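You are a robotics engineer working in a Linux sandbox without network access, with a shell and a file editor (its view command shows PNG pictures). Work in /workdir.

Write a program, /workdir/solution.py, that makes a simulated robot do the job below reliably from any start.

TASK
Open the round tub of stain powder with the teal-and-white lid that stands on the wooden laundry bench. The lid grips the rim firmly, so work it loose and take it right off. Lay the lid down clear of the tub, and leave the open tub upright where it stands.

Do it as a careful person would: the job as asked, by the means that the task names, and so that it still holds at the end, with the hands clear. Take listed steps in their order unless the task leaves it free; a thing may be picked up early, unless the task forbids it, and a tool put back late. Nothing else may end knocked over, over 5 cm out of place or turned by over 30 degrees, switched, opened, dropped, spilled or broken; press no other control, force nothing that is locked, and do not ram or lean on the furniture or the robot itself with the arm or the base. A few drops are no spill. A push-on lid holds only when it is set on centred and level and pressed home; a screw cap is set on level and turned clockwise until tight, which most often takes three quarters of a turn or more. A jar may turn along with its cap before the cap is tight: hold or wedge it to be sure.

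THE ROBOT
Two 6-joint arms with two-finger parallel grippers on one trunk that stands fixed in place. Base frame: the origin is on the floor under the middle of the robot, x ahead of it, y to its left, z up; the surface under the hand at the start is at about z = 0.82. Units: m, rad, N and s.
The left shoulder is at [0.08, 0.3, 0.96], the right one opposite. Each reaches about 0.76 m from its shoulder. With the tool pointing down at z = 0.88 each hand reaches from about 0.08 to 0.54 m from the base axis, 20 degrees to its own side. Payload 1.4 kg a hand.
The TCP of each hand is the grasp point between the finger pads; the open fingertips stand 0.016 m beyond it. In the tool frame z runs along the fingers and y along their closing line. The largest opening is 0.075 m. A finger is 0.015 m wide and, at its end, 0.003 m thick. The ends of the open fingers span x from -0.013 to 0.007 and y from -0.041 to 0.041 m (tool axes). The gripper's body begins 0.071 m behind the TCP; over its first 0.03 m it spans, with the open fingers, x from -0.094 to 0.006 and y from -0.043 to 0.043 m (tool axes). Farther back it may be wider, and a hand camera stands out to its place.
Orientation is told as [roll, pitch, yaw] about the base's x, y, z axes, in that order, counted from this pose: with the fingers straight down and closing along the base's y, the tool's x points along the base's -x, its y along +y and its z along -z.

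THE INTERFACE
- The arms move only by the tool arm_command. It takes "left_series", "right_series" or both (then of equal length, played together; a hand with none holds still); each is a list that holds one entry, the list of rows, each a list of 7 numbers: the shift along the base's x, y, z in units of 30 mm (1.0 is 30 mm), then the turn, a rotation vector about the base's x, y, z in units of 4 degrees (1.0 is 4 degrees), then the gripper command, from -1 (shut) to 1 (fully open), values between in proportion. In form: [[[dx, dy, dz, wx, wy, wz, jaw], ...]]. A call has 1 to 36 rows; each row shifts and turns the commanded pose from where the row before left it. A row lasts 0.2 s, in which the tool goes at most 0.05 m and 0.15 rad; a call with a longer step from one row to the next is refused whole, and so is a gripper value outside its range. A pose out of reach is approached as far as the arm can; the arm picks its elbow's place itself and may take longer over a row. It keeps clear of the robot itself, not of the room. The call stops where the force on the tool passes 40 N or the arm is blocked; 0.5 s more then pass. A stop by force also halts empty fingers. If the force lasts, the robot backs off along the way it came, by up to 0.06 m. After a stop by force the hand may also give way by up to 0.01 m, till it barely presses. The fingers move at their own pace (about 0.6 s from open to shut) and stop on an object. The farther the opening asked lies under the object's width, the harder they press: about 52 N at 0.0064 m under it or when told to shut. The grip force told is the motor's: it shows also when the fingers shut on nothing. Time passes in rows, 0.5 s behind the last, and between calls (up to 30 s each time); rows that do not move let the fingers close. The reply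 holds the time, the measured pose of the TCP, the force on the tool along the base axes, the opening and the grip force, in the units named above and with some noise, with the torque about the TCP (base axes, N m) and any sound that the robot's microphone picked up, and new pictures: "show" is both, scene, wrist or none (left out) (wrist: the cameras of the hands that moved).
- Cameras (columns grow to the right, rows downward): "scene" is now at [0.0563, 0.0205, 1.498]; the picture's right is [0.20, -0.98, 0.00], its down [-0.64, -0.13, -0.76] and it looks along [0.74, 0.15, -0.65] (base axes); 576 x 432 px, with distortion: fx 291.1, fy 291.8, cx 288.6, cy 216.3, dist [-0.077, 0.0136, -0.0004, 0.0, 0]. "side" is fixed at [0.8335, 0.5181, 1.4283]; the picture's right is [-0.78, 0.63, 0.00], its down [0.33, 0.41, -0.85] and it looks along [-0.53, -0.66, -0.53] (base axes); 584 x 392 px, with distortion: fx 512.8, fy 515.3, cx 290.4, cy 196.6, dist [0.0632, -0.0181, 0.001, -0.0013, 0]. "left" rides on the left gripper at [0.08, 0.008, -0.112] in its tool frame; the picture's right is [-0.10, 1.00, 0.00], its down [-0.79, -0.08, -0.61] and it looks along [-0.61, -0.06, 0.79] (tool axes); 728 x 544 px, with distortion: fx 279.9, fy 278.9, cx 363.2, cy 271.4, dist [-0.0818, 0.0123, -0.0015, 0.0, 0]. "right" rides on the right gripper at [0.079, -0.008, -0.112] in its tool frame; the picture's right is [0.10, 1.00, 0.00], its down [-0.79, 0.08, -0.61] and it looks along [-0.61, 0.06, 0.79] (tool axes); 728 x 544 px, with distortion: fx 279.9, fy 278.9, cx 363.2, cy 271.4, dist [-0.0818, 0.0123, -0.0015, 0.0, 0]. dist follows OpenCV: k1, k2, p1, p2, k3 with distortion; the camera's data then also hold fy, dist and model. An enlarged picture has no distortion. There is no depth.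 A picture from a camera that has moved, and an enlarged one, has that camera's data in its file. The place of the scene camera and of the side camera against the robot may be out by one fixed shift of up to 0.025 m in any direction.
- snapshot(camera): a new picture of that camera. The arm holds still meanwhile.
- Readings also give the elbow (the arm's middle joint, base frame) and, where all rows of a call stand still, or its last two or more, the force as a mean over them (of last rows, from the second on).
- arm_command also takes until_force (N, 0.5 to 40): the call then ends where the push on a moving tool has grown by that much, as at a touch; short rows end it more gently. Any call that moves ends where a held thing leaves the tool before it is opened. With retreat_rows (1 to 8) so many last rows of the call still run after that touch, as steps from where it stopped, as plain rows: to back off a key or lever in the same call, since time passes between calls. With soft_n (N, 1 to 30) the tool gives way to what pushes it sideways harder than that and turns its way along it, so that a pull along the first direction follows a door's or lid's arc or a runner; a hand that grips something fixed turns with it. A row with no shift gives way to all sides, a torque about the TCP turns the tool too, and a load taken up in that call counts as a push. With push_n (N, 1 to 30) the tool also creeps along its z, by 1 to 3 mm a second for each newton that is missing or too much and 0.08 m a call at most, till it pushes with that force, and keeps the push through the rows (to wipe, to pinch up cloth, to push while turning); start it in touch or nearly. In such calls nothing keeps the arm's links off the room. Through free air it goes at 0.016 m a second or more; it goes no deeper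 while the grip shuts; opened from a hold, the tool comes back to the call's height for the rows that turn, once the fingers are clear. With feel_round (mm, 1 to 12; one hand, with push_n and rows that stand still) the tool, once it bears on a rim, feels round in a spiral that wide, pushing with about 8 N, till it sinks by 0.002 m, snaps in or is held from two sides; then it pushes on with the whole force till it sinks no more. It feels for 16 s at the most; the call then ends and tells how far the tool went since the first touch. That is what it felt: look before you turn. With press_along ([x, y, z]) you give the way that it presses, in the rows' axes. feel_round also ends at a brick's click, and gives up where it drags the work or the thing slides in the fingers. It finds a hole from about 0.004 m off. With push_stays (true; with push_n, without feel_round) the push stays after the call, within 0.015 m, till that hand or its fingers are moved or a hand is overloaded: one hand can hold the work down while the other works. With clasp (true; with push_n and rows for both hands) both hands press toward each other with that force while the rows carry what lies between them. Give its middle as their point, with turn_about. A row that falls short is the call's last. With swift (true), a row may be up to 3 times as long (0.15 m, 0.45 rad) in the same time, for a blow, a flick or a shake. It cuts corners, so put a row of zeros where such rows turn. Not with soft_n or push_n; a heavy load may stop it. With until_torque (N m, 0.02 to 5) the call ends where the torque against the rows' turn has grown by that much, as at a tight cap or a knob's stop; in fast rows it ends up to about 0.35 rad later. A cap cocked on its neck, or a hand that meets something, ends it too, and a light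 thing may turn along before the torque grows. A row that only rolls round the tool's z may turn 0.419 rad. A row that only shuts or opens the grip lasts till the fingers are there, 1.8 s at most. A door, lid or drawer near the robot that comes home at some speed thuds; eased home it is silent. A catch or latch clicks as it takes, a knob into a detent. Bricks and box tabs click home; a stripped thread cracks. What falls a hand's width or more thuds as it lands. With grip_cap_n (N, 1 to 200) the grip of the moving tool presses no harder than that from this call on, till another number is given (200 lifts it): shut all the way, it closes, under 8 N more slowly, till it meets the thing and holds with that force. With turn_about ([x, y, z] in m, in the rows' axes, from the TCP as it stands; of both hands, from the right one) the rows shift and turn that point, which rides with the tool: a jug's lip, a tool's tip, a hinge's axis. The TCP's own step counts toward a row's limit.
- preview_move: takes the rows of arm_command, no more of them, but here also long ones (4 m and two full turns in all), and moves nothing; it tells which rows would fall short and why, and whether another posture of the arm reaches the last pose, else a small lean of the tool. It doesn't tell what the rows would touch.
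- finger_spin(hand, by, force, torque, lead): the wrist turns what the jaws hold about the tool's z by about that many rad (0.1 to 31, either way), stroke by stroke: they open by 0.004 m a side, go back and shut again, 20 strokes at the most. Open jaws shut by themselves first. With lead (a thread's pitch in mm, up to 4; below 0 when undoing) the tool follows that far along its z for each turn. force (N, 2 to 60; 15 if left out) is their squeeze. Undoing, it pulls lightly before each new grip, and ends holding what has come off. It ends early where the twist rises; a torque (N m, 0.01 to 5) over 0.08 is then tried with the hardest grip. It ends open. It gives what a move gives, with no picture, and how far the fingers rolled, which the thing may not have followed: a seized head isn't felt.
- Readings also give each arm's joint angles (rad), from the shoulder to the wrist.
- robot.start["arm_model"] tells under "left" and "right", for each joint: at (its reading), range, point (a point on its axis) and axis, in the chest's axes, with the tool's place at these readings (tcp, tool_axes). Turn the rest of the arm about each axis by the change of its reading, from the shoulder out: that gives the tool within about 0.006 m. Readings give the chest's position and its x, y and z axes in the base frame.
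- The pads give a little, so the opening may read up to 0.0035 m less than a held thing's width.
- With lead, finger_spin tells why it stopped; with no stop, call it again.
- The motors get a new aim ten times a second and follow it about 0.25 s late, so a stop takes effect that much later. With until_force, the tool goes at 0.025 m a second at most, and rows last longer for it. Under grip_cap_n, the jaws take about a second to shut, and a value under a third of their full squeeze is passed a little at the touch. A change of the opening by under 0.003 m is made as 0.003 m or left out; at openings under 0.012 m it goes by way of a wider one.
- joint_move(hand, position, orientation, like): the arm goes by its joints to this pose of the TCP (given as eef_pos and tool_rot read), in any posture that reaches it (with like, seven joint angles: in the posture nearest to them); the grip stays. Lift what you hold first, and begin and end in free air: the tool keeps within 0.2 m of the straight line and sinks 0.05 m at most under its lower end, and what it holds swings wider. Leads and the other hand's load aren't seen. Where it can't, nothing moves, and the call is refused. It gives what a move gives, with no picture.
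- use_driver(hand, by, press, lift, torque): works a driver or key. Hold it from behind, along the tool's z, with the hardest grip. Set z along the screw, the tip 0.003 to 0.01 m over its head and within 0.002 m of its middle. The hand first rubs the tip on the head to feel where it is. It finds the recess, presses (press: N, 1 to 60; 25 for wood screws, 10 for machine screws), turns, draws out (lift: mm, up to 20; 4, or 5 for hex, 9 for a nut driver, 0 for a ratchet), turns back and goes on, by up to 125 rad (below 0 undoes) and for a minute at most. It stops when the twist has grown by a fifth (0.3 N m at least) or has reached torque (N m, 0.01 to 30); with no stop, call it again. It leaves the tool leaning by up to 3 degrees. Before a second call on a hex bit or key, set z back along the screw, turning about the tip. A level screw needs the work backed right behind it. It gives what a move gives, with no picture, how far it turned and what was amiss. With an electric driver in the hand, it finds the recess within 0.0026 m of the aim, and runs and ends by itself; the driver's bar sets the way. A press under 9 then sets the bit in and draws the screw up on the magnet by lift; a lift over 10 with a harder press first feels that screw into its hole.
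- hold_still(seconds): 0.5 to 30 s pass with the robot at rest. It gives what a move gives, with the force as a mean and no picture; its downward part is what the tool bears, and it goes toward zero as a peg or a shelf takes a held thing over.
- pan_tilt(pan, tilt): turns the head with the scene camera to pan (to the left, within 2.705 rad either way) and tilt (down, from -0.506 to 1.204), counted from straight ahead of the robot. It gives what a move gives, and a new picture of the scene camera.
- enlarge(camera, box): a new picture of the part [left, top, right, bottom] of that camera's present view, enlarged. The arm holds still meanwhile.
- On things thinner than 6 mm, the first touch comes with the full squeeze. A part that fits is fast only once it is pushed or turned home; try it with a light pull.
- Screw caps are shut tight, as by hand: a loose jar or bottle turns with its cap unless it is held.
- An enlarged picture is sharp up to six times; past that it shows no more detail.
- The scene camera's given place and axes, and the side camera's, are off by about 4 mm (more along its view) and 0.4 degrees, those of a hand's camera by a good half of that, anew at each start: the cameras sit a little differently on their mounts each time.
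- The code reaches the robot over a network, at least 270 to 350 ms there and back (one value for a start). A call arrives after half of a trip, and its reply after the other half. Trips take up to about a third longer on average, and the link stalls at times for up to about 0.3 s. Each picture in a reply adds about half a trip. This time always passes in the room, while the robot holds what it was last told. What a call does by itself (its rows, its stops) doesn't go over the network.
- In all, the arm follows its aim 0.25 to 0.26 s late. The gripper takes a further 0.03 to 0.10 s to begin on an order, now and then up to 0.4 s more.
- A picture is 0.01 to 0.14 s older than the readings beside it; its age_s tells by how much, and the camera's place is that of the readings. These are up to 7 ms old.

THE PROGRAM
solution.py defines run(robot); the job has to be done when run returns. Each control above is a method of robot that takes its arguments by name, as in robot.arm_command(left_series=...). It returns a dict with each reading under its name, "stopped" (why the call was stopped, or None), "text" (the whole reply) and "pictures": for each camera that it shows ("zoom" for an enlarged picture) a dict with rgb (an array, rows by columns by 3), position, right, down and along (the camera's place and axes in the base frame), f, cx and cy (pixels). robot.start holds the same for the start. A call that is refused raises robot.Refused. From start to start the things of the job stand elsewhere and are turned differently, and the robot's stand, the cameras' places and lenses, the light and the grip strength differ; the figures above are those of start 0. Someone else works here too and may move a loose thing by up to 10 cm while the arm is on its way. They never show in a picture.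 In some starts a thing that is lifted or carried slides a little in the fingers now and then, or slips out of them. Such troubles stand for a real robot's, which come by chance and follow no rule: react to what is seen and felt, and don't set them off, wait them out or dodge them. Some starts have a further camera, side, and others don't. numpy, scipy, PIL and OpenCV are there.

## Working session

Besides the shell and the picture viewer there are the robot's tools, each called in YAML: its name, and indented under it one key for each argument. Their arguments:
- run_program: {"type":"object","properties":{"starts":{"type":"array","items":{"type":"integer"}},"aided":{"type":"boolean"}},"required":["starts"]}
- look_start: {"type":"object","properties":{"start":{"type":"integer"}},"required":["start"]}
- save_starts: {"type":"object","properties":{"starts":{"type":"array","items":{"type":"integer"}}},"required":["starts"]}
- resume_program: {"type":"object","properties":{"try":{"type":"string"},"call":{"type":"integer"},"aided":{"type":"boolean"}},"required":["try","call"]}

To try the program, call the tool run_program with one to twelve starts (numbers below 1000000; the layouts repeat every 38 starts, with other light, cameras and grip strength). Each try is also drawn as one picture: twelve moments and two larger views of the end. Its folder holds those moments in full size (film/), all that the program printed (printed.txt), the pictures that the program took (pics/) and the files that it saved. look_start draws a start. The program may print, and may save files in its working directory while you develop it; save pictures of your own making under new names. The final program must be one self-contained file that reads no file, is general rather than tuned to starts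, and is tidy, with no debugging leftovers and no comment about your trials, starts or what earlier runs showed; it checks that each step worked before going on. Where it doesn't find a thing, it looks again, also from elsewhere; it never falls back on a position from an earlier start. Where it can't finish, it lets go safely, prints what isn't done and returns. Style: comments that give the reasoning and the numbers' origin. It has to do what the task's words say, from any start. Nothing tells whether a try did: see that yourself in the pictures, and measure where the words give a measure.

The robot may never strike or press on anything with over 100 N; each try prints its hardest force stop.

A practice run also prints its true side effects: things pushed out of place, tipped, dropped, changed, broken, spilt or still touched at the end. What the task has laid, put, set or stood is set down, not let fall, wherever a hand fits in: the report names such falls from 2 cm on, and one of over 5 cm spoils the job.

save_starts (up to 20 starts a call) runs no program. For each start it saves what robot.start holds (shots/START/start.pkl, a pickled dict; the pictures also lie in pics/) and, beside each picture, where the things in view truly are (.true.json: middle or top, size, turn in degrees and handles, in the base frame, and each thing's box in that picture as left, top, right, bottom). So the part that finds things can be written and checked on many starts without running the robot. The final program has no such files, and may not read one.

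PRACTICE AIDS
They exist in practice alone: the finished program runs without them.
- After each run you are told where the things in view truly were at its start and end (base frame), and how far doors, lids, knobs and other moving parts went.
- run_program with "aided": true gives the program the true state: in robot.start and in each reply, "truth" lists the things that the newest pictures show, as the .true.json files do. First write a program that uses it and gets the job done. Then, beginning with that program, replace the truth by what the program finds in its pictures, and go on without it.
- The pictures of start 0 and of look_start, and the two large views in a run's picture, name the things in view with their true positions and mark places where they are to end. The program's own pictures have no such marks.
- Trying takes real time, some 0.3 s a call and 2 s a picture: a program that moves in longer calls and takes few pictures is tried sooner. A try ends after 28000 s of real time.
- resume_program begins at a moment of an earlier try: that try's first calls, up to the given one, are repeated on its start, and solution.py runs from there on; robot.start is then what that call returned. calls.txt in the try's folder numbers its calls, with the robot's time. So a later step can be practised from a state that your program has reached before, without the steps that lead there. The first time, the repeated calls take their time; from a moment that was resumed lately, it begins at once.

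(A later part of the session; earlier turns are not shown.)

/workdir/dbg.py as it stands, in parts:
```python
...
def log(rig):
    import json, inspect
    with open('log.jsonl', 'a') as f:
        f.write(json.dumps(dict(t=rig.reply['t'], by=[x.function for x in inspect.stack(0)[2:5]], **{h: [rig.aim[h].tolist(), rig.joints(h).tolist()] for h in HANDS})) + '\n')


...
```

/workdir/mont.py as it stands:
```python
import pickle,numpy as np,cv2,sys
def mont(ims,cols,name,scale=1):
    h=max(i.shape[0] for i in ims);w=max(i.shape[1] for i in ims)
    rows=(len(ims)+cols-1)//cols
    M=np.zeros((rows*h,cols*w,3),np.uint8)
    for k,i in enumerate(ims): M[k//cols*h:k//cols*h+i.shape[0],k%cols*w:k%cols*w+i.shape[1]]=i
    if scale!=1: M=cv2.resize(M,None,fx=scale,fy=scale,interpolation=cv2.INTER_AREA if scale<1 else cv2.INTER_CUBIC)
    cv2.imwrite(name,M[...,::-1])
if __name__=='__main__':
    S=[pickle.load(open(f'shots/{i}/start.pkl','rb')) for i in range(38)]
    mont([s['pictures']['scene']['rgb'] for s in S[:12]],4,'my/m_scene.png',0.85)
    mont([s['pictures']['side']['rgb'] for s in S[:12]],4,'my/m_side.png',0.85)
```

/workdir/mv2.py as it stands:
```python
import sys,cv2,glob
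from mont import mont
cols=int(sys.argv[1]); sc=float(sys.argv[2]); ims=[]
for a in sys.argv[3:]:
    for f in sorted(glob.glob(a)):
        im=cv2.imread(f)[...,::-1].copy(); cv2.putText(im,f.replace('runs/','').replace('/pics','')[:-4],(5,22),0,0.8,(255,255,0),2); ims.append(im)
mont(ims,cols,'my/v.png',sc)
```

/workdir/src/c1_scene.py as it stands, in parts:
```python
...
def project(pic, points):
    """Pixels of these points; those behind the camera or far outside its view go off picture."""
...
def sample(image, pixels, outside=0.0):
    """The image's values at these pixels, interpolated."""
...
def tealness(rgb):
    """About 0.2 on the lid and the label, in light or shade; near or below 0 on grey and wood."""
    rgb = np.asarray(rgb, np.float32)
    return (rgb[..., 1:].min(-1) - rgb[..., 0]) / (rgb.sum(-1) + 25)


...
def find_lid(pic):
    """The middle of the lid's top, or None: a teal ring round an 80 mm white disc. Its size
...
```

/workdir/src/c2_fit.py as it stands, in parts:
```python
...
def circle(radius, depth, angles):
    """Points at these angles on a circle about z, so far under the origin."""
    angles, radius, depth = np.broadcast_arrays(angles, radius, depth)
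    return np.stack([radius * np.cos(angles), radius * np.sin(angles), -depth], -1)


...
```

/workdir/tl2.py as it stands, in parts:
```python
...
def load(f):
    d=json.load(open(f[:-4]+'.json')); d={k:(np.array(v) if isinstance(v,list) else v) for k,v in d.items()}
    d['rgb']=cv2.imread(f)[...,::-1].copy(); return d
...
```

View /workdir/my/v.png

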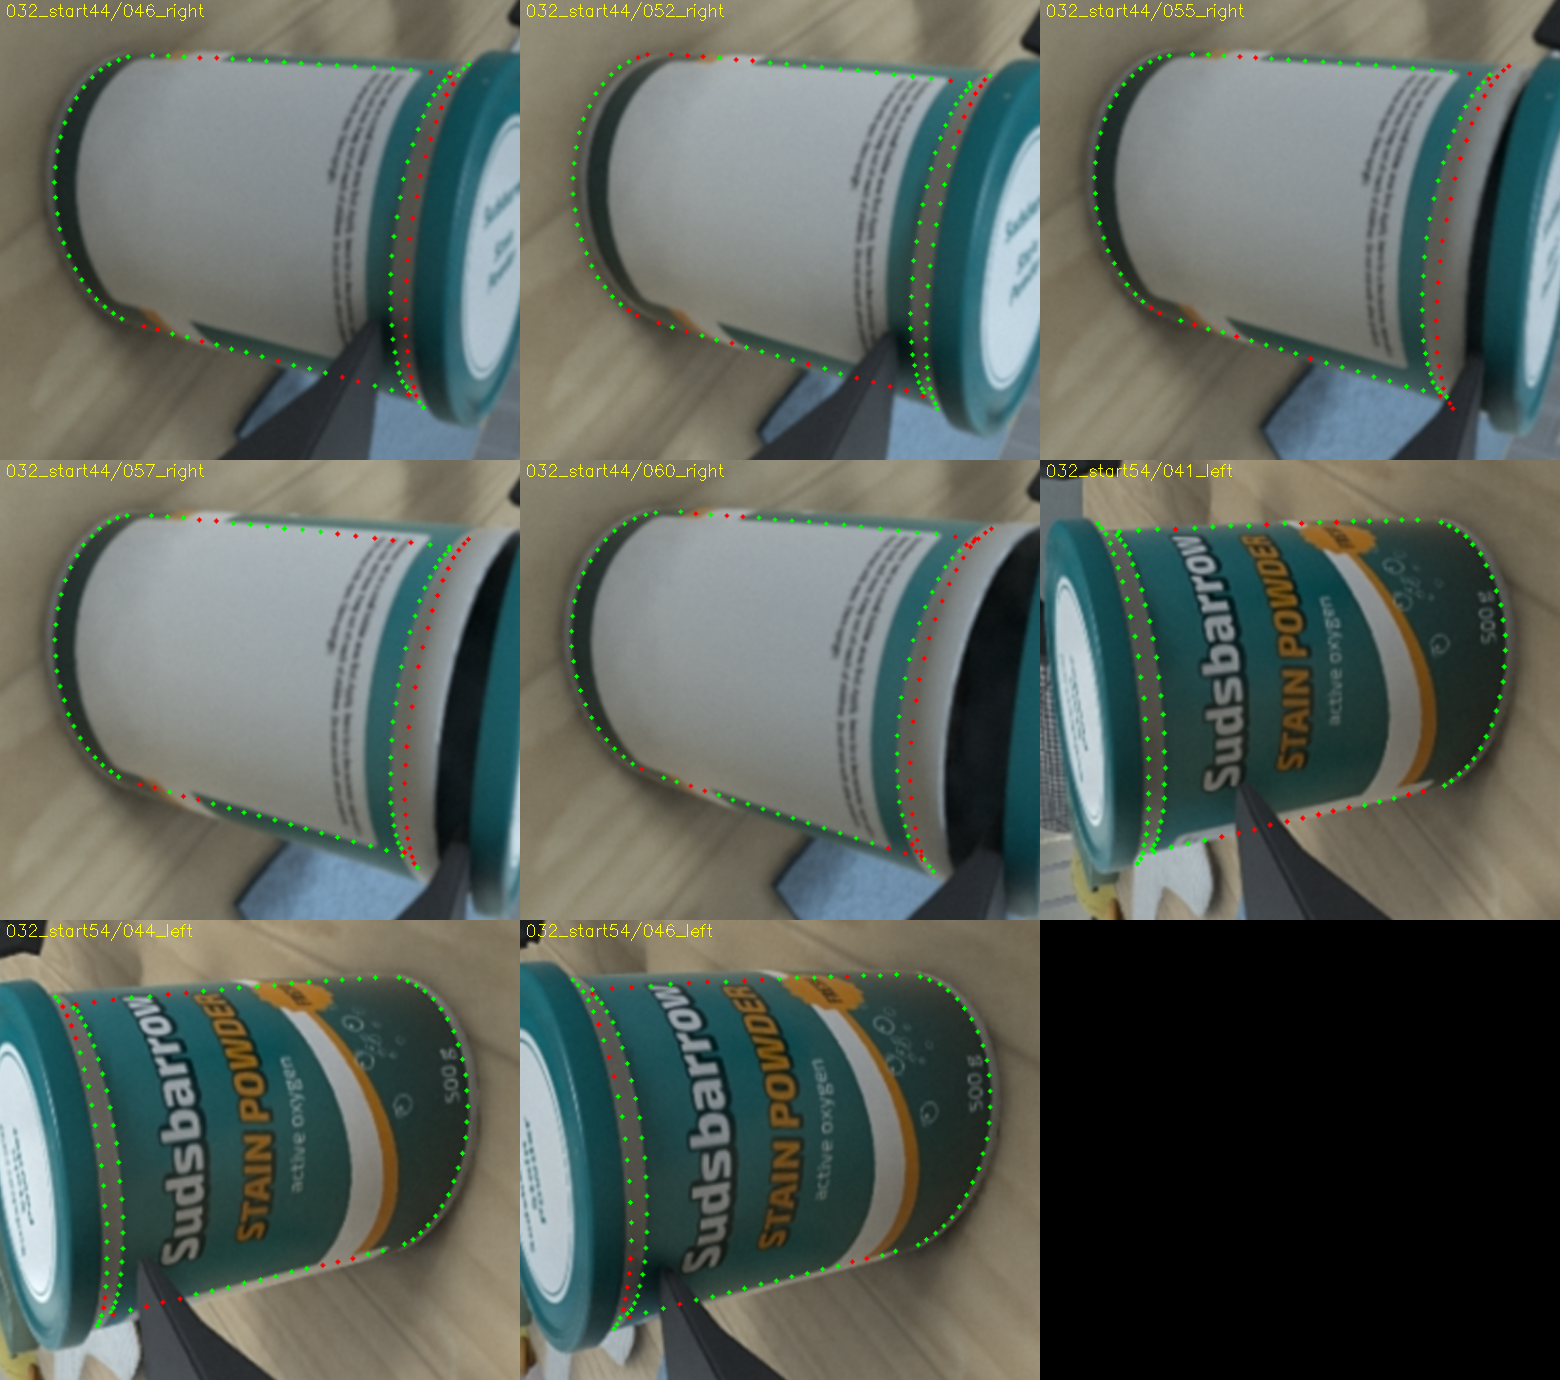

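run_program:
  starts: [57,58,59,60,61,62]
  aided: true

```text
start 57: the program ran to its end; ended at 121 s after 80 calls; force stops 0; side effects: none; picture: runs/033_start57/film.png
truly, at the start (base frame, m): stain powder tub middle [0.531, -0.145, 0.883], turned -98.0 degrees; lid middle [0.531, -0.145, 0.944], turned -98.0 degrees; rack light button middle [0.695, -0.506, 0.836], slid to -0.0 (shut 0.0, open 0.002); rack down button middle [0.72, -0.507, 0.836], slid to -0.0 (shut 0.0, open 0.002); drying rack remote middle [0.736, -0.516, 0.827], turned -91.0 degrees; rack stop button middle [0.745, -0.508, 0.836], slid to -0.0 (shut 0.0, open 0.002); plastic hanger middle [0.851, 0.292, 0.823], turned -95.0 degrees; rack up button middle [0.77, -0.508, 0.836], slid to -0.0 (shut 0.0, open 0.002); fan swing button middle [0.714, -0.589, 0.836], slid to -0.0 (shut 0.0, open 0.002); fan remote middle [0.728, -0.6, 0.827], turned -100.0 degrees; fan speed button middle [0.738, -0.594, 0.836], slid to -0.0 (shut 0.0, open 0.002)
truly, at the end (base frame, m): stain powder tub middle [0.534, -0.145, 0.883], turned -100.0 degrees; lid middle [0.534, 0.019, 0.825], turned -56.0 degrees; plastic hanger middle [0.851, 0.292, 0.823], turned -95.0 degrees; drying rack remote middle [0.736, -0.516, 0.827], turned -91.0 degrees
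truly, parts that move: rack light button slides from 0 (shut) to 2 (open) mm: -0 at the start, -0 to -0 on the way, -0 at the end; rack down button slides from 0 (shut) to 2 (open) mm: -0 at the start, -0 to -0 on the way, -0 at the end; rack stop button slides from 0 (shut) to 2 (open) mm: -0 at the start, -0 to -0 on the way, -0 at the end; rack up button slides from 0 (shut) to 2 (open) mm: -0 at the start, -0 to -0 on the way, -0 at the end; fan swing button slides from 0 (shut) to 2 (open) mm: -0 at the start, -0 to -0 on the way, -0 at the end; fan speed button slides from 0 (shut) to 2 (open) mm: -0 at the start, -0 to -0 on the way, -0 at the end
Done: the tub is open and its lid lies on the bench.

start 58: the program ran to its end; ended at 127 s after 82 calls; force stops 0; side effects: none; picture: runs/033_start58/film.png
truly, at the start (base frame, m): stain powder tub middle [0.58, -0.054, 0.883], turned -76.0 degrees; lid middle [0.58, -0.054, 0.944], turned -76.0 degrees; rack light button middle [0.697, -0.416, 0.836], slid to -0.0 (shut 0.0, open 0.002); rack down button middle [0.722, -0.416, 0.836], slid to -0.0 (shut 0.0, open 0.002); drying rack remote middle [0.738, -0.425, 0.827], turned -91.0 degrees; rack stop button middle [0.747, -0.417, 0.836], slid to -0.0 (shut 0.0, open 0.002); fan swing button middle [0.716, -0.499, 0.836], slid to -0.0 (shut 0.0, open 0.002); rack up button middle [0.772, -0.417, 0.836], slid to -0.0 (shut 0.0, open 0.002); fan remote middle [0.73, -0.509, 0.827], turned -100.0 degrees; fan speed button middle [0.741, -0.503, 0.836], slid to -0.0 (shut 0.0, open 0.002); sponge middle [0.662, -0.604, 0.836]; plastic hanger middle [0.845, 0.384, 0.823], turned -95.0 degrees; fan remote power button middle [0.765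, -0.507, 0.836], slid to -0.0 (shut 0.0, open 0.002)
truly, at the end (base frame, m): stain powder tub middle [0.579, -0.06, 0.883], turned -70.0 degrees; lid middle [0.56, 0.13, 0.825], turned -33.0 degrees; rack light button middle [0.697, -0.416, 0.836], slid to -0.0 (shut 0.0, open 0.002); rack down button middle [0.722, -0.416, 0.836], slid to -0.0 (shut 0.0, open 0.002); rack stop button middle [0.747, -0.417, 0.836], slid to -0.0 (shut 0.0, open 0.002); drying rack remote middle [0.738, -0.425, 0.827], turned -91.0 degrees; plastic hanger middle [0.845, 0.384, 0.823], turned -95.0 degrees; rack up button middle [0.772, -0.417, 0.836], slid to -0.0 (shut 0.0, open 0.002); fan swing button middle [0.716, -0.499, 0.836], slid to -0.0 (shut 0.0, open 0.002); fan remote middle [0.73, -0.509, 0.827], turned -100.0 degrees
truly, parts that move: rack light button slides from 0 (shut) to 2 (open) mm: -0 at the start, -0 to -0 on the way, -0 at the end; rack down button slides from 0 (shut) to 2 (open) mm: -0 at the start, -0 to -0 on the way, -0 at the end; rack stop button slides from 0 (shut) to 2 (open) mm: -0 at the start, -0 to -0 on the way, -0 at the end; fan swing button slides from 0 (shut) to 2 (open) mm: -0 at the start, -0 to -0 on the way, -0 at the end; rack up button slides from 0 (shut) to 2 (open) mm: -0 at the start, -0 to -0 on the way, -0 at the end; fan speed button slides from 0 (shut) to 2 (open) mm: -0 at the start, -0 to -0 on the way, -0 at the end; fan remote power button slides from 0 (shut) to 2 (open) mm: -0 at the start, -0 to -0 on the way, -0 at the end
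Done: the tub is open and its lid lies on the bench.

start 59: the program ran to its end; ended at 117 s after 76 calls; force stops 0; side effects: none; picture: runs/033_start59/film.png
truly, at the start (base frame, m): stain powder tub middle [0.56, -0.146, 0.883], turned -95.0 degrees; lid middle [0.56, -0.146, 0.944], turned -95.0 degrees; plastic hanger middle [0.752, 0.4, 0.823], turned -88.0 degrees; drying rack remote middle [0.737, -0.415, 0.827], turned -84.0 degrees; fan remote middle [0.739, -0.5, 0.827], turned -93.0 degrees; sponge middle [0.682, -0.602, 0.836]
truly, at the end (base frame, m): stain powder tub middle [0.56, -0.147, 0.883], turned -96.0 degrees; lid middle [0.568, 0.023, 0.825], turned -51.0 degrees; plastic hanger middle [0.752, 0.4, 0.823], turned -88.0 degrees; drying rack remote middle [0.737, -0.415, 0.827], turned -84.0 degrees; hand towel middle [0.856, 0.026, 0.823], its own corners [[0.642, 0.171, 0.824], [0.658, -0.13, 0.823], [1.06, -0.113, 0.824], [1.045, 0.188, 0.824]], 100% lying open; fan remote middle [0.739, -0.5, 0.827], turned -93.0 degrees; sponge middle [0.682, -0.602, 0.836]
Done: the tub is open and its lid lies on the bench.

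start 60: the program ran to its end; ended at 134 s after 80 calls; force stops 0; side effects: none; picture: runs/033_start60/film.png
truly, at the start (base frame, m): stain powder tub middle [0.618, 0.001, 0.883], turned -15.0 degrees; drying rack remote middle [0.717, -0.438, 0.827], turned -92.0 degrees; lid middle [0.618, 0.001, 0.944], turned -15.0 degrees; fan remote middle [0.709, -0.522, 0.827], turned -101.0 degrees; sponge middle [0.639, -0.616, 0.836]; plastic hanger middle [0.837, 0.369, 0.823], turned -96.0 degrees; fan remote power button middle [0.744, -0.521, 0.836], slid to -0.0 (shut 0.0, open 0.002)
truly, at the end (base frame, m): stain powder tub middle [0.621, 0.001, 0.883], turned -16.0 degrees; lid middle [0.583, 0.169, 0.825], turned 57.0 degrees; plastic hanger middle [0.837, 0.369, 0.823], turned -96.0 degrees; rack light button middle [0.676, -0.428, 0.836], slid to -0.0 (shut 0.0, open 0.002); drying rack remote middle [0.717, -0.438, 0.827], turned -92.0 degrees
truly, parts that move: fan remote power button slides from 0 (shut) to 2 (open) mm: -0 at the start, -0 to -0 on the way, -0 at the end; rack light button slides from 0 (shut) to 2 (open) mm: -0 at the start, -0 to -0 on the way, -0 at the end
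Hitch: stopped in row 8 (left hand): the held thing left the tool; the commanded pose is now the measured one
Hitch: the lid is not in sight
Hitch: the lid is not in sight
Hitch: the lid is not in sight

start 61: the program ran to its end; ended at 127 s after 78 calls; force stops 0; side effects: none; picture: runs/033_start61/film.png
truly, at the start (base frame, m): stain powder tub middle [0.554, 0.086, 0.883], turned 168.0 degrees; lid middle [0.554, 0.086, 0.944], turned 168.0 degrees; rack light button middle [0.721, -0.384, 0.836], slid to -0.0 (shut 0.0, open 0.002); rack down button middle [0.745, -0.382, 0.836], slid to -0.0 (shut 0.0, open 0.002); plastic hanger middle [0.786, 0.427, 0.823], turned -89.0 degrees; drying rack remote middle [0.762, -0.389, 0.827], turned -85.0 degrees; rack stop button middle [0.77, -0.38, 0.836], slid to -0.0 (shut 0.0, open 0.002); fan swing button middle [0.748, -0.465, 0.836], slid to -0.0 (shut 0.0, open 0.002); rack up button middle [0.795, -0.378, 0.836], slid to -0.0 (shut 0.0, open 0.002); fan remote middle [0.764, -0.474, 0.827], turned -94.0 degrees; fan speed button middle [0.773, -0.466, 0.836], slid to -0.0 (shut 0.0, open 0.002); sponge middle [0.705, -0.575, 0.836]; fan remote power button middle [0.798, -0.468, 0.836], slid to -0.0 (shut 0.0, open 0.002)
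truly, at the end (base frame, m): stain powder tub middle [0.558, 0.089, 0.883], turned 169.0 degrees; lid middle [0.562, -0.089, 0.825], turned 129.0 degrees; rack light button middle [0.721, -0.384, 0.836], slid to -0.0 (shut 0.0, open 0.002); rack down button middle [0.745, -0.382, 0.836], slid to -0.0 (shut 0.0, open 0.002); rack stop button middle [0.77, -0.38, 0.836], slid to -0.0 (shut 0.0, open 0.002); drying rack remote middle [0.762, -0.389, 0.827], turned -85.0 degrees; plastic hanger middle [0.786, 0.427, 0.823], turned -89.0 degrees; fan swing button middle [0.748, -0.465, 0.836], slid to -0.0 (shut 0.0, open 0.002); fan remote middle [0.764, -0.474, 0.827], turned -94.0 degrees
truly, parts that move: rack light button slides from 0 (shut) to 2 (open) mm: -0 at the start, -0 to -0 on the way, -0 at the end; rack down button slides from 0 (shut) to 2 (open) mm: -0 at the start, -0 to -0 on the way, -0 at the end; rack stop button slides from 0 (shut) to 2 (open) mm: -0 at the start, -0 to -0 on the way, -0 at the end; fan swing button slides from 0 (shut) to 2 (open) mm: -0 at the start, -0 to -0 on the way, -0 at the end; rack up button slides from 0 (shut) to 2 (open) mm: -0 at the start, -0 to -0 on the way, -0 at the end; fan speed button slides from 0 (shut) to 2 (open) mm: -0 at the start, -0 to -0 on the way, -0 at the end; fan remote power button slides from 0 (shut) to 2 (open) mm: -0 at the start, -0 to -0 on the way, -0 at the end
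Done: the tub is open and its lid lies on the bench.

start 62: the program crashed; ended at 11 s after 6 calls; force stops 0; side effects: none; picture: runs/033_start62/film.png
truly, at the start (base frame, m): stain powder tub middle [0.555, 0.045, 0.883], turned 4.0 degrees; lid middle [0.555, 0.045, 0.944], turned 4.0 degrees; rack light button middle [0.733, -0.374, 0.836], slid to -0.0 (shut 0.0, open 0.002); plastic hanger middle [0.771, 0.439, 0.823], turned -87.0 degrees; rack down button middle [0.757, -0.371, 0.836], slid to -0.0 (shut 0.0, open 0.002); drying rack remote middle [0.774, -0.377, 0.827], turned -83.0 degrees; rack stop button middle [0.782, -0.368, 0.836], slid to -0.0 (shut 0.0, open 0.002); fan swing button middle [0.763, -0.453, 0.836], slid to -0.0 (shut 0.0, open 0.002); rack up button middle [0.807, -0.365, 0.836], slid to -0.0 (shut 0.0, open 0.002); fan remote middle [0.778, -0.462, 0.827], turned -92.0 degrees; fan speed button middle [0.788, -0.454, 0.836], slid to -0.0 (shut 0.0, open 0.002); sponge middle [0.724, -0.565, 0.836]; fan remote power button middle [0.813, -0.455, 0.836], slid to -0.0 (shut 0.0, open 0.002)
truly, at the end (base frame, m): stain powder tub middle [0.555, 0.045, 0.883], turned 4.0 degrees; lid middle [0.555, 0.045, 0.944], turned 4.0 degrees; rack light button middle [0.733, -0.374, 0.836], slid to -0.0 (shut 0.0, open 0.002); plastic hanger middle [0.771, 0.439, 0.823], turned -87.0 degrees; rack down button middle [0.757, -0.371, 0.836], slid to -0.0 (shut 0.0, open 0.002); drying rack remote middle [0.774, -0.377, 0.827], turned -83.0 degrees; rack stop button middle [0.782, -0.368, 0.836], slid to -0.0 (shut 0.0, open 0.002); fan swing button middle [0.763, -0.453, 0.836], slid to -0.0 (shut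 0.0, open 0.002); rack up button middle [0.807, -0.365, 0.836], slid to -0.0 (shut 0.0, open 0.002); fan remote middle [0.778, -0.462, 0.827], turned -92.0 degrees; fan speed button middle [0.788, -0.454, 0.836], slid to -0.0 (shut 0.0, open 0.002); sponge middle [0.724, -0.565, 0.836]; fan remote power button middle [0.813, -0.455, 0.836], slid to -0.0 (shut 0.0, open 0.002)
truly, parts that move: rack light button slides from 0 (shut) to 2 (open) mm: -0 at the start, -0 to -0 on the way, -0 at the end; rack down button slides from 0 (shut) to 2 (open) mm: -0 at the start, -0 to -0 on the way, -0 at the end; rack stop button slides from 0 (shut) to 2 (open) mm: -0 at the start, -0 to -0 on the way, -0 at the end; fan swing button slides from 0 (shut) to 2 (open) mm: -0 at the start, -0 to -0 on the way, -0 at the end; rack up button slides from 0 (shut) to 2 (open) mm: -0 at the start, -0 to -0 on the way, -0 at the end; fan speed button slides from 0 (shut) to 2 (open) mm: -0 at the start, -0 to -0 on the way, -0 at the end; fan remote power button slides from 0 (shut) to 2 (open) mm: -0 at the start, -0 to -0 on the way, -0 at the end
Traceback (most recent call last):
  File "solution.py", line 874, in run
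    job.locate()
    ~~~~~~~~~~^^
  File "solution.py", line 611, in locate
    raise Trouble("the lid is not in sight")
<run_path>.Trouble: the lid is not in sight
```

```bash
cd /workdir && for r in runs/033_start*; do echo $r $(grep -o 'out [-0-9.]* ' $r/dbg.txt | cut -c5-) $(grep 'HITCH\|no fit' $r/dbg.txt); done
```

```text
runs/033_start57 0.5 3.6 1.2 0.4 -8.1
runs/033_start58 2.2 5.2 0.7 -6.3
runs/033_start59 -1.3 1.1 -1.3 -10.9
runs/033_start60 -1.2 4.7 2.3 -6.6 HITCH stopped in row 8 (left hand): the held thing left the tool; the commanded pose is now the measured one t85 tub 621 1 883 y-16 t0 lid 582 169 826 y58 t178 HITCH the lid is not in sight t101 tub 621 1 883 y-16 t0 lid 583 169 825 y57 t180 HITCH the lid is not in sight t117 HITCH the lid is not in sight t133
runs/033_start61 2.8 2.6 0.5 -8.6
runs/033_start62grep: runs/033_start62/dbg.txt: No such file or directory
grep: runs/033_start62/dbg.txt: No such file or directory
```

```bash
cd /workdir && cat runs/033_start60/dbg.txt && tail -32 runs/033_start60/calls.txt | head -10 | cut -c1-300; ls runs/033_start60/pics | grep png | tr '\n' ' '; python3 mv2.py 3 0.9 runs/033_start62/pics/00[0-2]_scene.png $(ls runs/033_start60/pics/*left.png | tail -2) $(ls runs/033_start60/pics/*scene.png | tail -5 | head -1)
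```

```text
start t0 tub 618 1 883 y-15 t0 lid 618 1 944 y-15 t0 
high t8  
standoff t10  
[ 0.644 -0.01   0.949] left push 80 dip -6 skew 24
35mm t19  
   miss l [ 2 -1 -1] 1 r [ 1 -5  4] 1
   miss l [ 1 -1  2] 1 r [1 0 2] 1
touch t30 tub 618 1 883 y-14 t0 lid 618 1 944 y-14 t0 
N16 t34 tub 618 2 883 y-14 t0 lid 618 2 944 y-14 t0 
   prop d28 out5.9 d30 out1.0
   depth 23.8 out -1.2 lean 5.6
opened0.004 tilt0 loose True t38 tub 619 2 883 y-14 t1 lid 619 1 946 y-14 t1 heard: pop
back t47 tub 619 3 883 y-14 t0 lid 619 2 945 y-14 t0 
   place [ 0.646 -0.01   0.949] (array([-0.008,  0.18 ,  0.   ]), 40, 30)
   miss l [0 0 6] 1 r [-3 -3 -2] 1
   miss l [-1  0  2] 1 r [-3 -3 -2] 1
touch t61 tub 619 2 883 y-14 t0 lid 619 3 945 y-13 t0 
in t64 e2 ez-0 gap75 tub 620 1 883 y-15 t0 lid 620 2 945 y-13 t0 
   depth 20.6 out 4.7 lean -13.1
raised t68 e3 ez-3 gap18 tub 621 1 883 y-16 t0 lid 621 0 953 y-13 t11 
   depth -4.6 out 2.3 lean -12.8
raised t71 e2 ez1 gap18 tub 621 1 883 y-16 t0 lid 621 0 955 y-13 t12 
   depth -5.8 out -6.6 lean -13.0
pinch t77 e1 ez0 gap9 tub 621 1 883 y-16 t0 lid 621 -1 956 y-13 t14 
lift t80 e11 ez-11 gap9 tub 621 1 883 y-16 t0 lid 621 0 971 y-12 t23 
   apart 0.0437937468596052
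HITCH stopped in row 8 (left hand): the held thing left the tool; the commanded pose is now the measured one t85 tub 621 1 883 y-16 t0 lid 582 169 826 y58 t178 
HITCH the lid is not in sight t101 tub 621 1 883 y-16 t0 lid 583 169 825 y57 t180 
HITCH the lid is not in sight t117  
HITCH the lid is not in sight t133  
49 77.4 s arm_command
50 79.5 s arm_command
51 79.9 s snapshot
52 81.9 s arm_command
53 84.8 s arm_command
54 86.1 s arm_command
55 88.2 s arm_command
56 90.1 s arm_command
57 90.5 s snapshot
58 92.4 s pan_tilt
000_left.png 000_right.png 000_scene.png 000_side.png 001_scene.png 003_scene.png 005_scene.png 007_left.png 008_right.png 011_left.png 012_right.png 014_left.png 015_right.png 018_left.png 019_right.png 024_right.png 025_left.png 035_left.png 036_right.png 037_scene.png 039_left.png 042_left.png 044_left.png 049_right.png 050_left.png 053_left.png 055_left.png 062_left.png 070_scene.png 071_scene.png 072_scene.png 073_scene.png 074_scene.png 075_scene.png 079_scene.png 080_scene.png 081_scene.png 082_scene.png 083_scene.png 084_scene.png 088_scene.png 089_scene.png 090_scene.png 091_scene.png 092_scene.png 093_scene.png 
```

View /workdir/my/v.png

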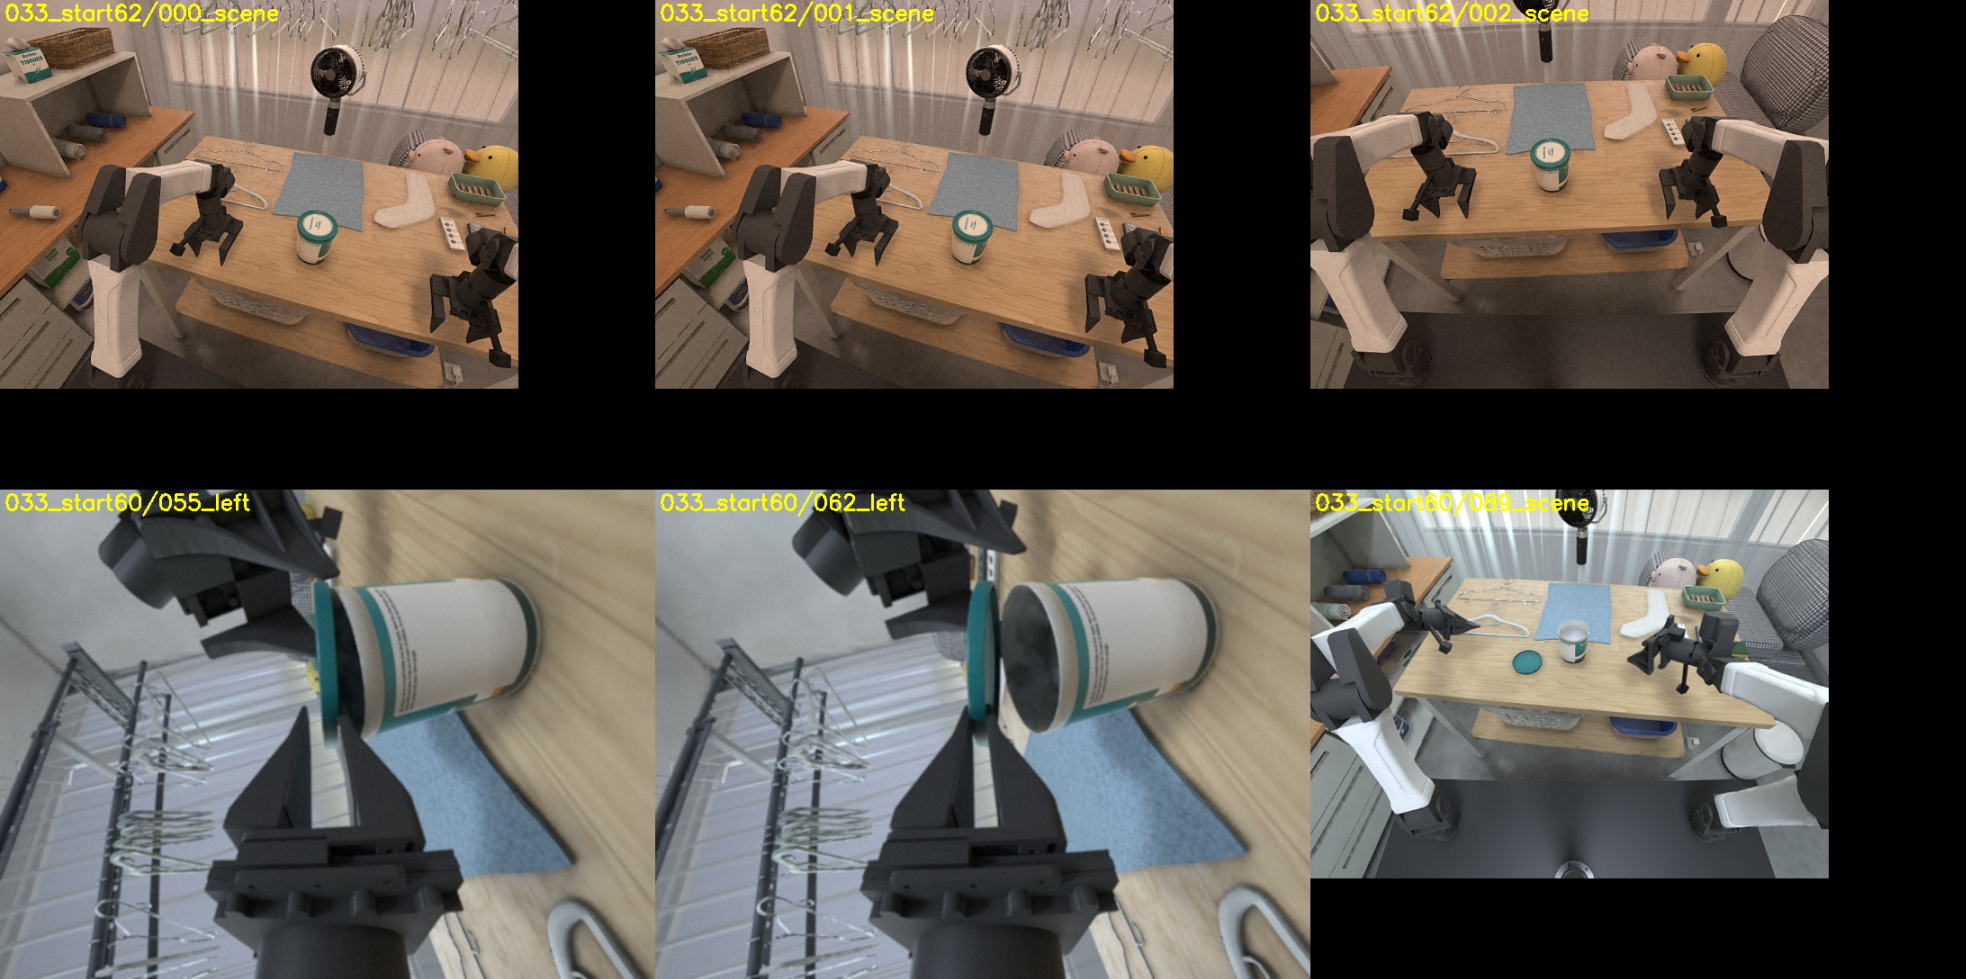

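save_starts:
  starts: [62,200,201,202,203,204,205,206,207,208,209,210,211,212,213,214,215,216,217,218]

```text
shots/62: start.pkl, pics/000_scene.true.json, pics/000_right.true.json, pics/000_left.true.json, pics/000_side.true.json
shots/200: start.pkl, pics/000_scene.true.json, pics/000_right.true.json, pics/000_left.true.json, pics/000_side.true.json
shots/201: start.pkl, pics/000_scene.true.json, pics/000_right.true.json, pics/000_left.true.json, pics/000_side.true.json
shots/202: start.pkl, pics/000_scene.true.json, pics/000_right.true.json, pics/000_left.true.json, pics/000_side.true.json
shots/203: start.pkl, pics/000_scene.true.json, pics/000_right.true.json, pics/000_left.true.json, pics/000_side.true.json
shots/204: start.pkl, pics/000_scene.true.json, pics/000_right.true.json, pics/000_left.true.json, pics/000_side.true.json
shots/205: start.pkl, pics/000_scene.true.json, pics/000_right.true.json, pics/000_left.true.json, pics/000_side.true.json
shots/206: start.pkl, pics/000_scene.true.json, pics/000_right.true.json, pics/000_left.true.json, pics/000_side.true.json
shots/207: start.pkl, pics/000_scene.true.json, pics/000_right.true.json, pics/000_left.true.json, pics/000_side.true.json
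shots/208: start.pkl, pics/000_scene.true.json, pics/000_right.true.json, pics/000_left.true.json, pics/000_side.true.json
shots/209: start.pkl, pics/000_scene.true.json, pics/000_right.true.json, pics/000_left.true.json, pics/000_side.true.json
shots/210: start.pkl, pics/000_scene.true.json, pics/000_right.true.json, pics/000_left.true.json, pics/000_side.true.json
shots/211: start.pkl, pics/000_scene.true.json, pics/000_right.true.json, pics/000_left.true.json, pics/000_side.true.json
shots/212: start.pkl, pics/000_scene.true.json, pics/000_right.true.json, pics/000_left.true.json, pics/000_side.true.json
shots/213: start.pkl, pics/000_scene.true.json, pics/000_right.true.json, pics/000_left.true.json, pics/000_side.true.json
shots/214: start.pkl, pics/000_scene.true.json, pics/000_right.true.json, pics/000_left.true.json, pics/000_side.true.json
shots/215: start.pkl, pics/000_scene.true.json, pics/000_right.true.json, pics/000_left.true.json, pics/000_side.true.json
shots/216: start.pkl, pics/000_scene.true.json, pics/000_right.true.json, pics/000_left.true.json, pics/000_side.true.json
shots/217: start.pkl, pics/000_scene.true.json, pics/000_right.true.json, pics/000_left.true.json, pics/000_side.true.json
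shots/218: start.pkl, pics/000_scene.true.json, pics/000_right.true.json, pics/000_left.true.json, pics/000_side.true.json
```

save_starts:
  starts: [219,220,221,222,223,224,225,226,227,228,229,230,231,232,233,234,235,236,237,238]

```text
shots/219: start.pkl, pics/000_scene.true.json, pics/000_right.true.json, pics/000_left.true.json, pics/000_side.true.json
shots/220: start.pkl, pics/000_scene.true.json, pics/000_right.true.json, pics/000_left.true.json, pics/000_side.true.json
shots/221: start.pkl, pics/000_scene.true.json, pics/000_right.true.json, pics/000_left.true.json, pics/000_side.true.json
shots/222: start.pkl, pics/000_scene.true.json, pics/000_right.true.json, pics/000_left.true.json, pics/000_side.true.json
shots/223: start.pkl, pics/000_scene.true.json, pics/000_right.true.json, pics/000_left.true.json, pics/000_side.true.json
shots/224: start.pkl, pics/000_scene.true.json, pics/000_right.true.json, pics/000_left.true.json, pics/000_side.true.json
shots/225: start.pkl, pics/000_scene.true.json, pics/000_right.true.json, pics/000_left.true.json, pics/000_side.true.json
shots/226: start.pkl, pics/000_scene.true.json, pics/000_right.true.json, pics/000_left.true.json, pics/000_side.true.json
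shots/227: start.pkl, pics/000_scene.true.json, pics/000_right.true.json, pics/000_left.true.json, pics/000_side.true.json
shots/228: start.pkl, pics/000_scene.true.json, pics/000_right.true.json, pics/000_left.true.json, pics/000_side.true.json
shots/229: start.pkl, pics/000_scene.true.json, pics/000_right.true.json, pics/000_left.true.json, pics/000_side.true.json
shots/230: start.pkl, pics/000_scene.true.json, pics/000_right.true.json, pics/000_left.true.json, pics/000_side.true.json
shots/231: start.pkl, pics/000_scene.true.json, pics/000_right.true.json, pics/000_left.true.json, pics/000_side.true.json
shots/232: start.pkl, pics/000_scene.true.json, pics/000_right.true.json, pics/000_left.true.json, pics/000_side.true.json
shots/233: start.pkl, pics/000_scene.true.json, pics/000_right.true.json, pics/000_left.true.json, pics/000_side.true.json
shots/234: start.pkl, pics/000_scene.true.json, pics/000_right.true.json, pics/000_left.true.json, pics/000_side.true.json
shots/235: start.pkl, pics/000_scene.true.json, pics/000_right.true.json, pics/000_left.true.json, pics/000_side.true.json
shots/236: start.pkl, pics/000_scene.true.json, pics/000_right.true.json, pics/000_left.true.json, pics/000_side.true.json
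shots/237: start.pkl, pics/000_scene.true.json, pics/000_right.true.json, pics/000_left.true.json, pics/000_side.true.json
shots/238: start.pkl, pics/000_scene.true.json, pics/000_right.true.json, pics/000_left.true.json, pics/000_side.true.json
```

save_starts:
  starts: [239,240,241,242,243,244,245,246,247,248,249,250,251,252,253,254,255,256,257,258]

```text
shots/239: start.pkl, pics/000_scene.true.json, pics/000_right.true.json, pics/000_left.true.json, pics/000_side.true.json
shots/240: start.pkl, pics/000_scene.true.json, pics/000_right.true.json, pics/000_left.true.json, pics/000_side.true.json
shots/241: start.pkl, pics/000_scene.true.json, pics/000_right.true.json, pics/000_left.true.json, pics/000_side.true.json
shots/242: start.pkl, pics/000_scene.true.json, pics/000_right.true.json, pics/000_left.true.json, pics/000_side.true.json
shots/243: start.pkl, pics/000_scene.true.json, pics/000_right.true.json, pics/000_left.true.json, pics/000_side.true.json
shots/244: start.pkl, pics/000_scene.true.json, pics/000_right.true.json, pics/000_left.true.json, pics/000_side.true.json
shots/245: start.pkl, pics/000_scene.true.json, pics/000_right.true.json, pics/000_left.true.json, pics/000_side.true.json
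shots/246: start.pkl, pics/000_scene.true.json, pics/000_right.true.json, pics/000_left.true.json, pics/000_side.true.json
shots/247: start.pkl, pics/000_scene.true.json, pics/000_right.true.json, pics/000_left.true.json, pics/000_side.true.json
shots/248: start.pkl, pics/000_scene.true.json, pics/000_right.true.json, pics/000_left.true.json, pics/000_side.true.json
shots/249: start.pkl, pics/000_scene.true.json, pics/000_right.true.json, pics/000_left.true.json, pics/000_side.true.json
shots/250: start.pkl, pics/000_scene.true.json, pics/000_right.true.json, pics/000_left.true.json, pics/000_side.true.json
shots/251: start.pkl, pics/000_scene.true.json, pics/000_right.true.json, pics/000_left.true.json, pics/000_side.true.json
shots/252: start.pkl, pics/000_scene.true.json, pics/000_right.true.json, pics/000_left.true.json, pics/000_side.true.json
shots/253: start.pkl, pics/000_scene.true.json, pics/000_right.true.json, pics/000_left.true.json, pics/000_side.true.json
shots/254: start.pkl, pics/000_scene.true.json, pics/000_right.true.json, pics/000_left.true.json, pics/000_side.true.json
shots/255: start.pkl, pics/000_scene.true.json, pics/000_right.true.json, pics/000_left.true.json, pics/000_side.true.json
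shots/256: start.pkl, pics/000_scene.true.json, pics/000_right.true.json, pics/000_left.true.json, pics/000_side.true.json
shots/257: start.pkl, pics/000_scene.true.json, pics/000_right.true.json, pics/000_left.true.json, pics/000_side.true.json
shots/258: start.pkl, pics/000_scene.true.json, pics/000_right.true.json, pics/000_left.true.json, pics/000_side.true.json
```

```bash
cd /workdir && cat > t16.py <<'E'
from tl2 import *
import os
def grey(rgb):
    px=cv2.resize(rgb,None,fx=0.25,fy=0.25,interpolation=cv2.INTER_AREA).reshape(-1,3)+1.0
    px=px[(px.min(1)>20)&(px.max(1)<240)]
    o=np.argsort(px[:,0]/px[:,2]); return px[o[int(.2*len(o)):int(.45*len(o))]].mean(0),px.mean()
rows=[]
for n in sorted(map(int,os.listdir('shots'))):
    pic=load(f'shots/{n}/pics/000_scene.png'); tr=json.load(open(f'shots/{n}/pics/000_scene.true.json'))
    g,m=grey(pic['rgb']); p2=dict(pic,rgb=np.clip(pic['rgb']*(g[1]/g),0,255).astype(np.uint8))
    lid=find_lid(p2)
    if lid is None: print(n,'none'); continue
    a=np.linspace(0,6.28,60)
    ring=np.median(sample(pic['rgb'],project(pic,lid+circle(0.048,0,a))),0); disc=np.median(sample(pic['rgb'],project(pic,lid+circle(0.03,0,a))),0)
    rows.append((n,np.log(g[0]/g[1]),np.log(g[2]/g[1]),m,tealness(ring),tealness(ring*g[1]/g),*np.log(disc/disc[1]/g*g[1])[::2],*(ring*g[1]/g),find_lid(pic) is not None))
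R=np.array(rows,float); np.set_printoptions(suppress=True,linewidth=150,precision=2)
print(np.percentile(R,[0,3,16,50,84,97,100],axis=0)); o=np.argsort(R[:,4]); print(R[o[:6]])
sel=list(o[:4])+list(o[-2:])+list(np.argsort(R[:,3])[[0,1,-1]])+list(np.argsort(R[:,5])[:3])
ims=[]
for i in sel:
    im=load(f'shots/{int(R[i,0])}/pics/000_scene.png')['rgb']; cv2.putText(im,str(int(R[i,0])),(5,30),0,1,(255,255,0),2); ims.append(im)
mont(ims,4,'my/v.png',0.6)
E
python3 t16.py
```

```text
[[  0.    -0.13  -0.14  85.35   0.08   0.14  -0.01  -0.04  36.57  86.71  88.17   0.  ]
 [  2.91  -0.09  -0.04  88.94   0.15   0.15  -0.01  -0.03  41.22  92.58  95.36   1.  ]
 [ 15.52  -0.07  -0.01  95.17   0.17   0.16  -0.    -0.02  48.02  98.41 101.92   1.  ]
 [209.5   -0.04   0.01 103.55   0.19   0.18   0.    -0.02  53.76 108.95 112.48   1.  ]
 [242.48  -0.01   0.05 113.24   0.21   0.2    0.01  -0.01  62.15 117.18 120.13   1.  ]
 [255.09   0.03   0.07 124.34   0.23   0.22   0.02   0.    67.56 127.68 131.26   1.  ]
 [258.     0.15   0.08 125.57   0.24   0.23   0.03   0.    74.41 137.38 142.28   1.  ]]
[[204.     0.15  -0.14  95.07   0.08   0.15  -0.01  -0.01  49.61  86.71  88.17   0.  ]
 [ 62.     0.15  -0.13 112.06   0.1    0.17  -0.    -0.01  54.23 103.01 105.62   0.  ]
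 [257.    -0.01  -0.01 116.04   0.15   0.15  -0.     0.    66.11 113.01 118.28   1.  ]
 [ 37.     0.03  -0.08 122.16   0.15   0.17  -0.     0.    63.17 117.26 121.81   1.  ]
 [  7.     0.    -0.04  98.9    0.15   0.15   0.    -0.02  53.55  94.99  97.7    1.  ]
 [255.    -0.05   0.02  97.62   0.15   0.14  -0.01   0.    68.51 114.81 119.9    1.  ]]
```

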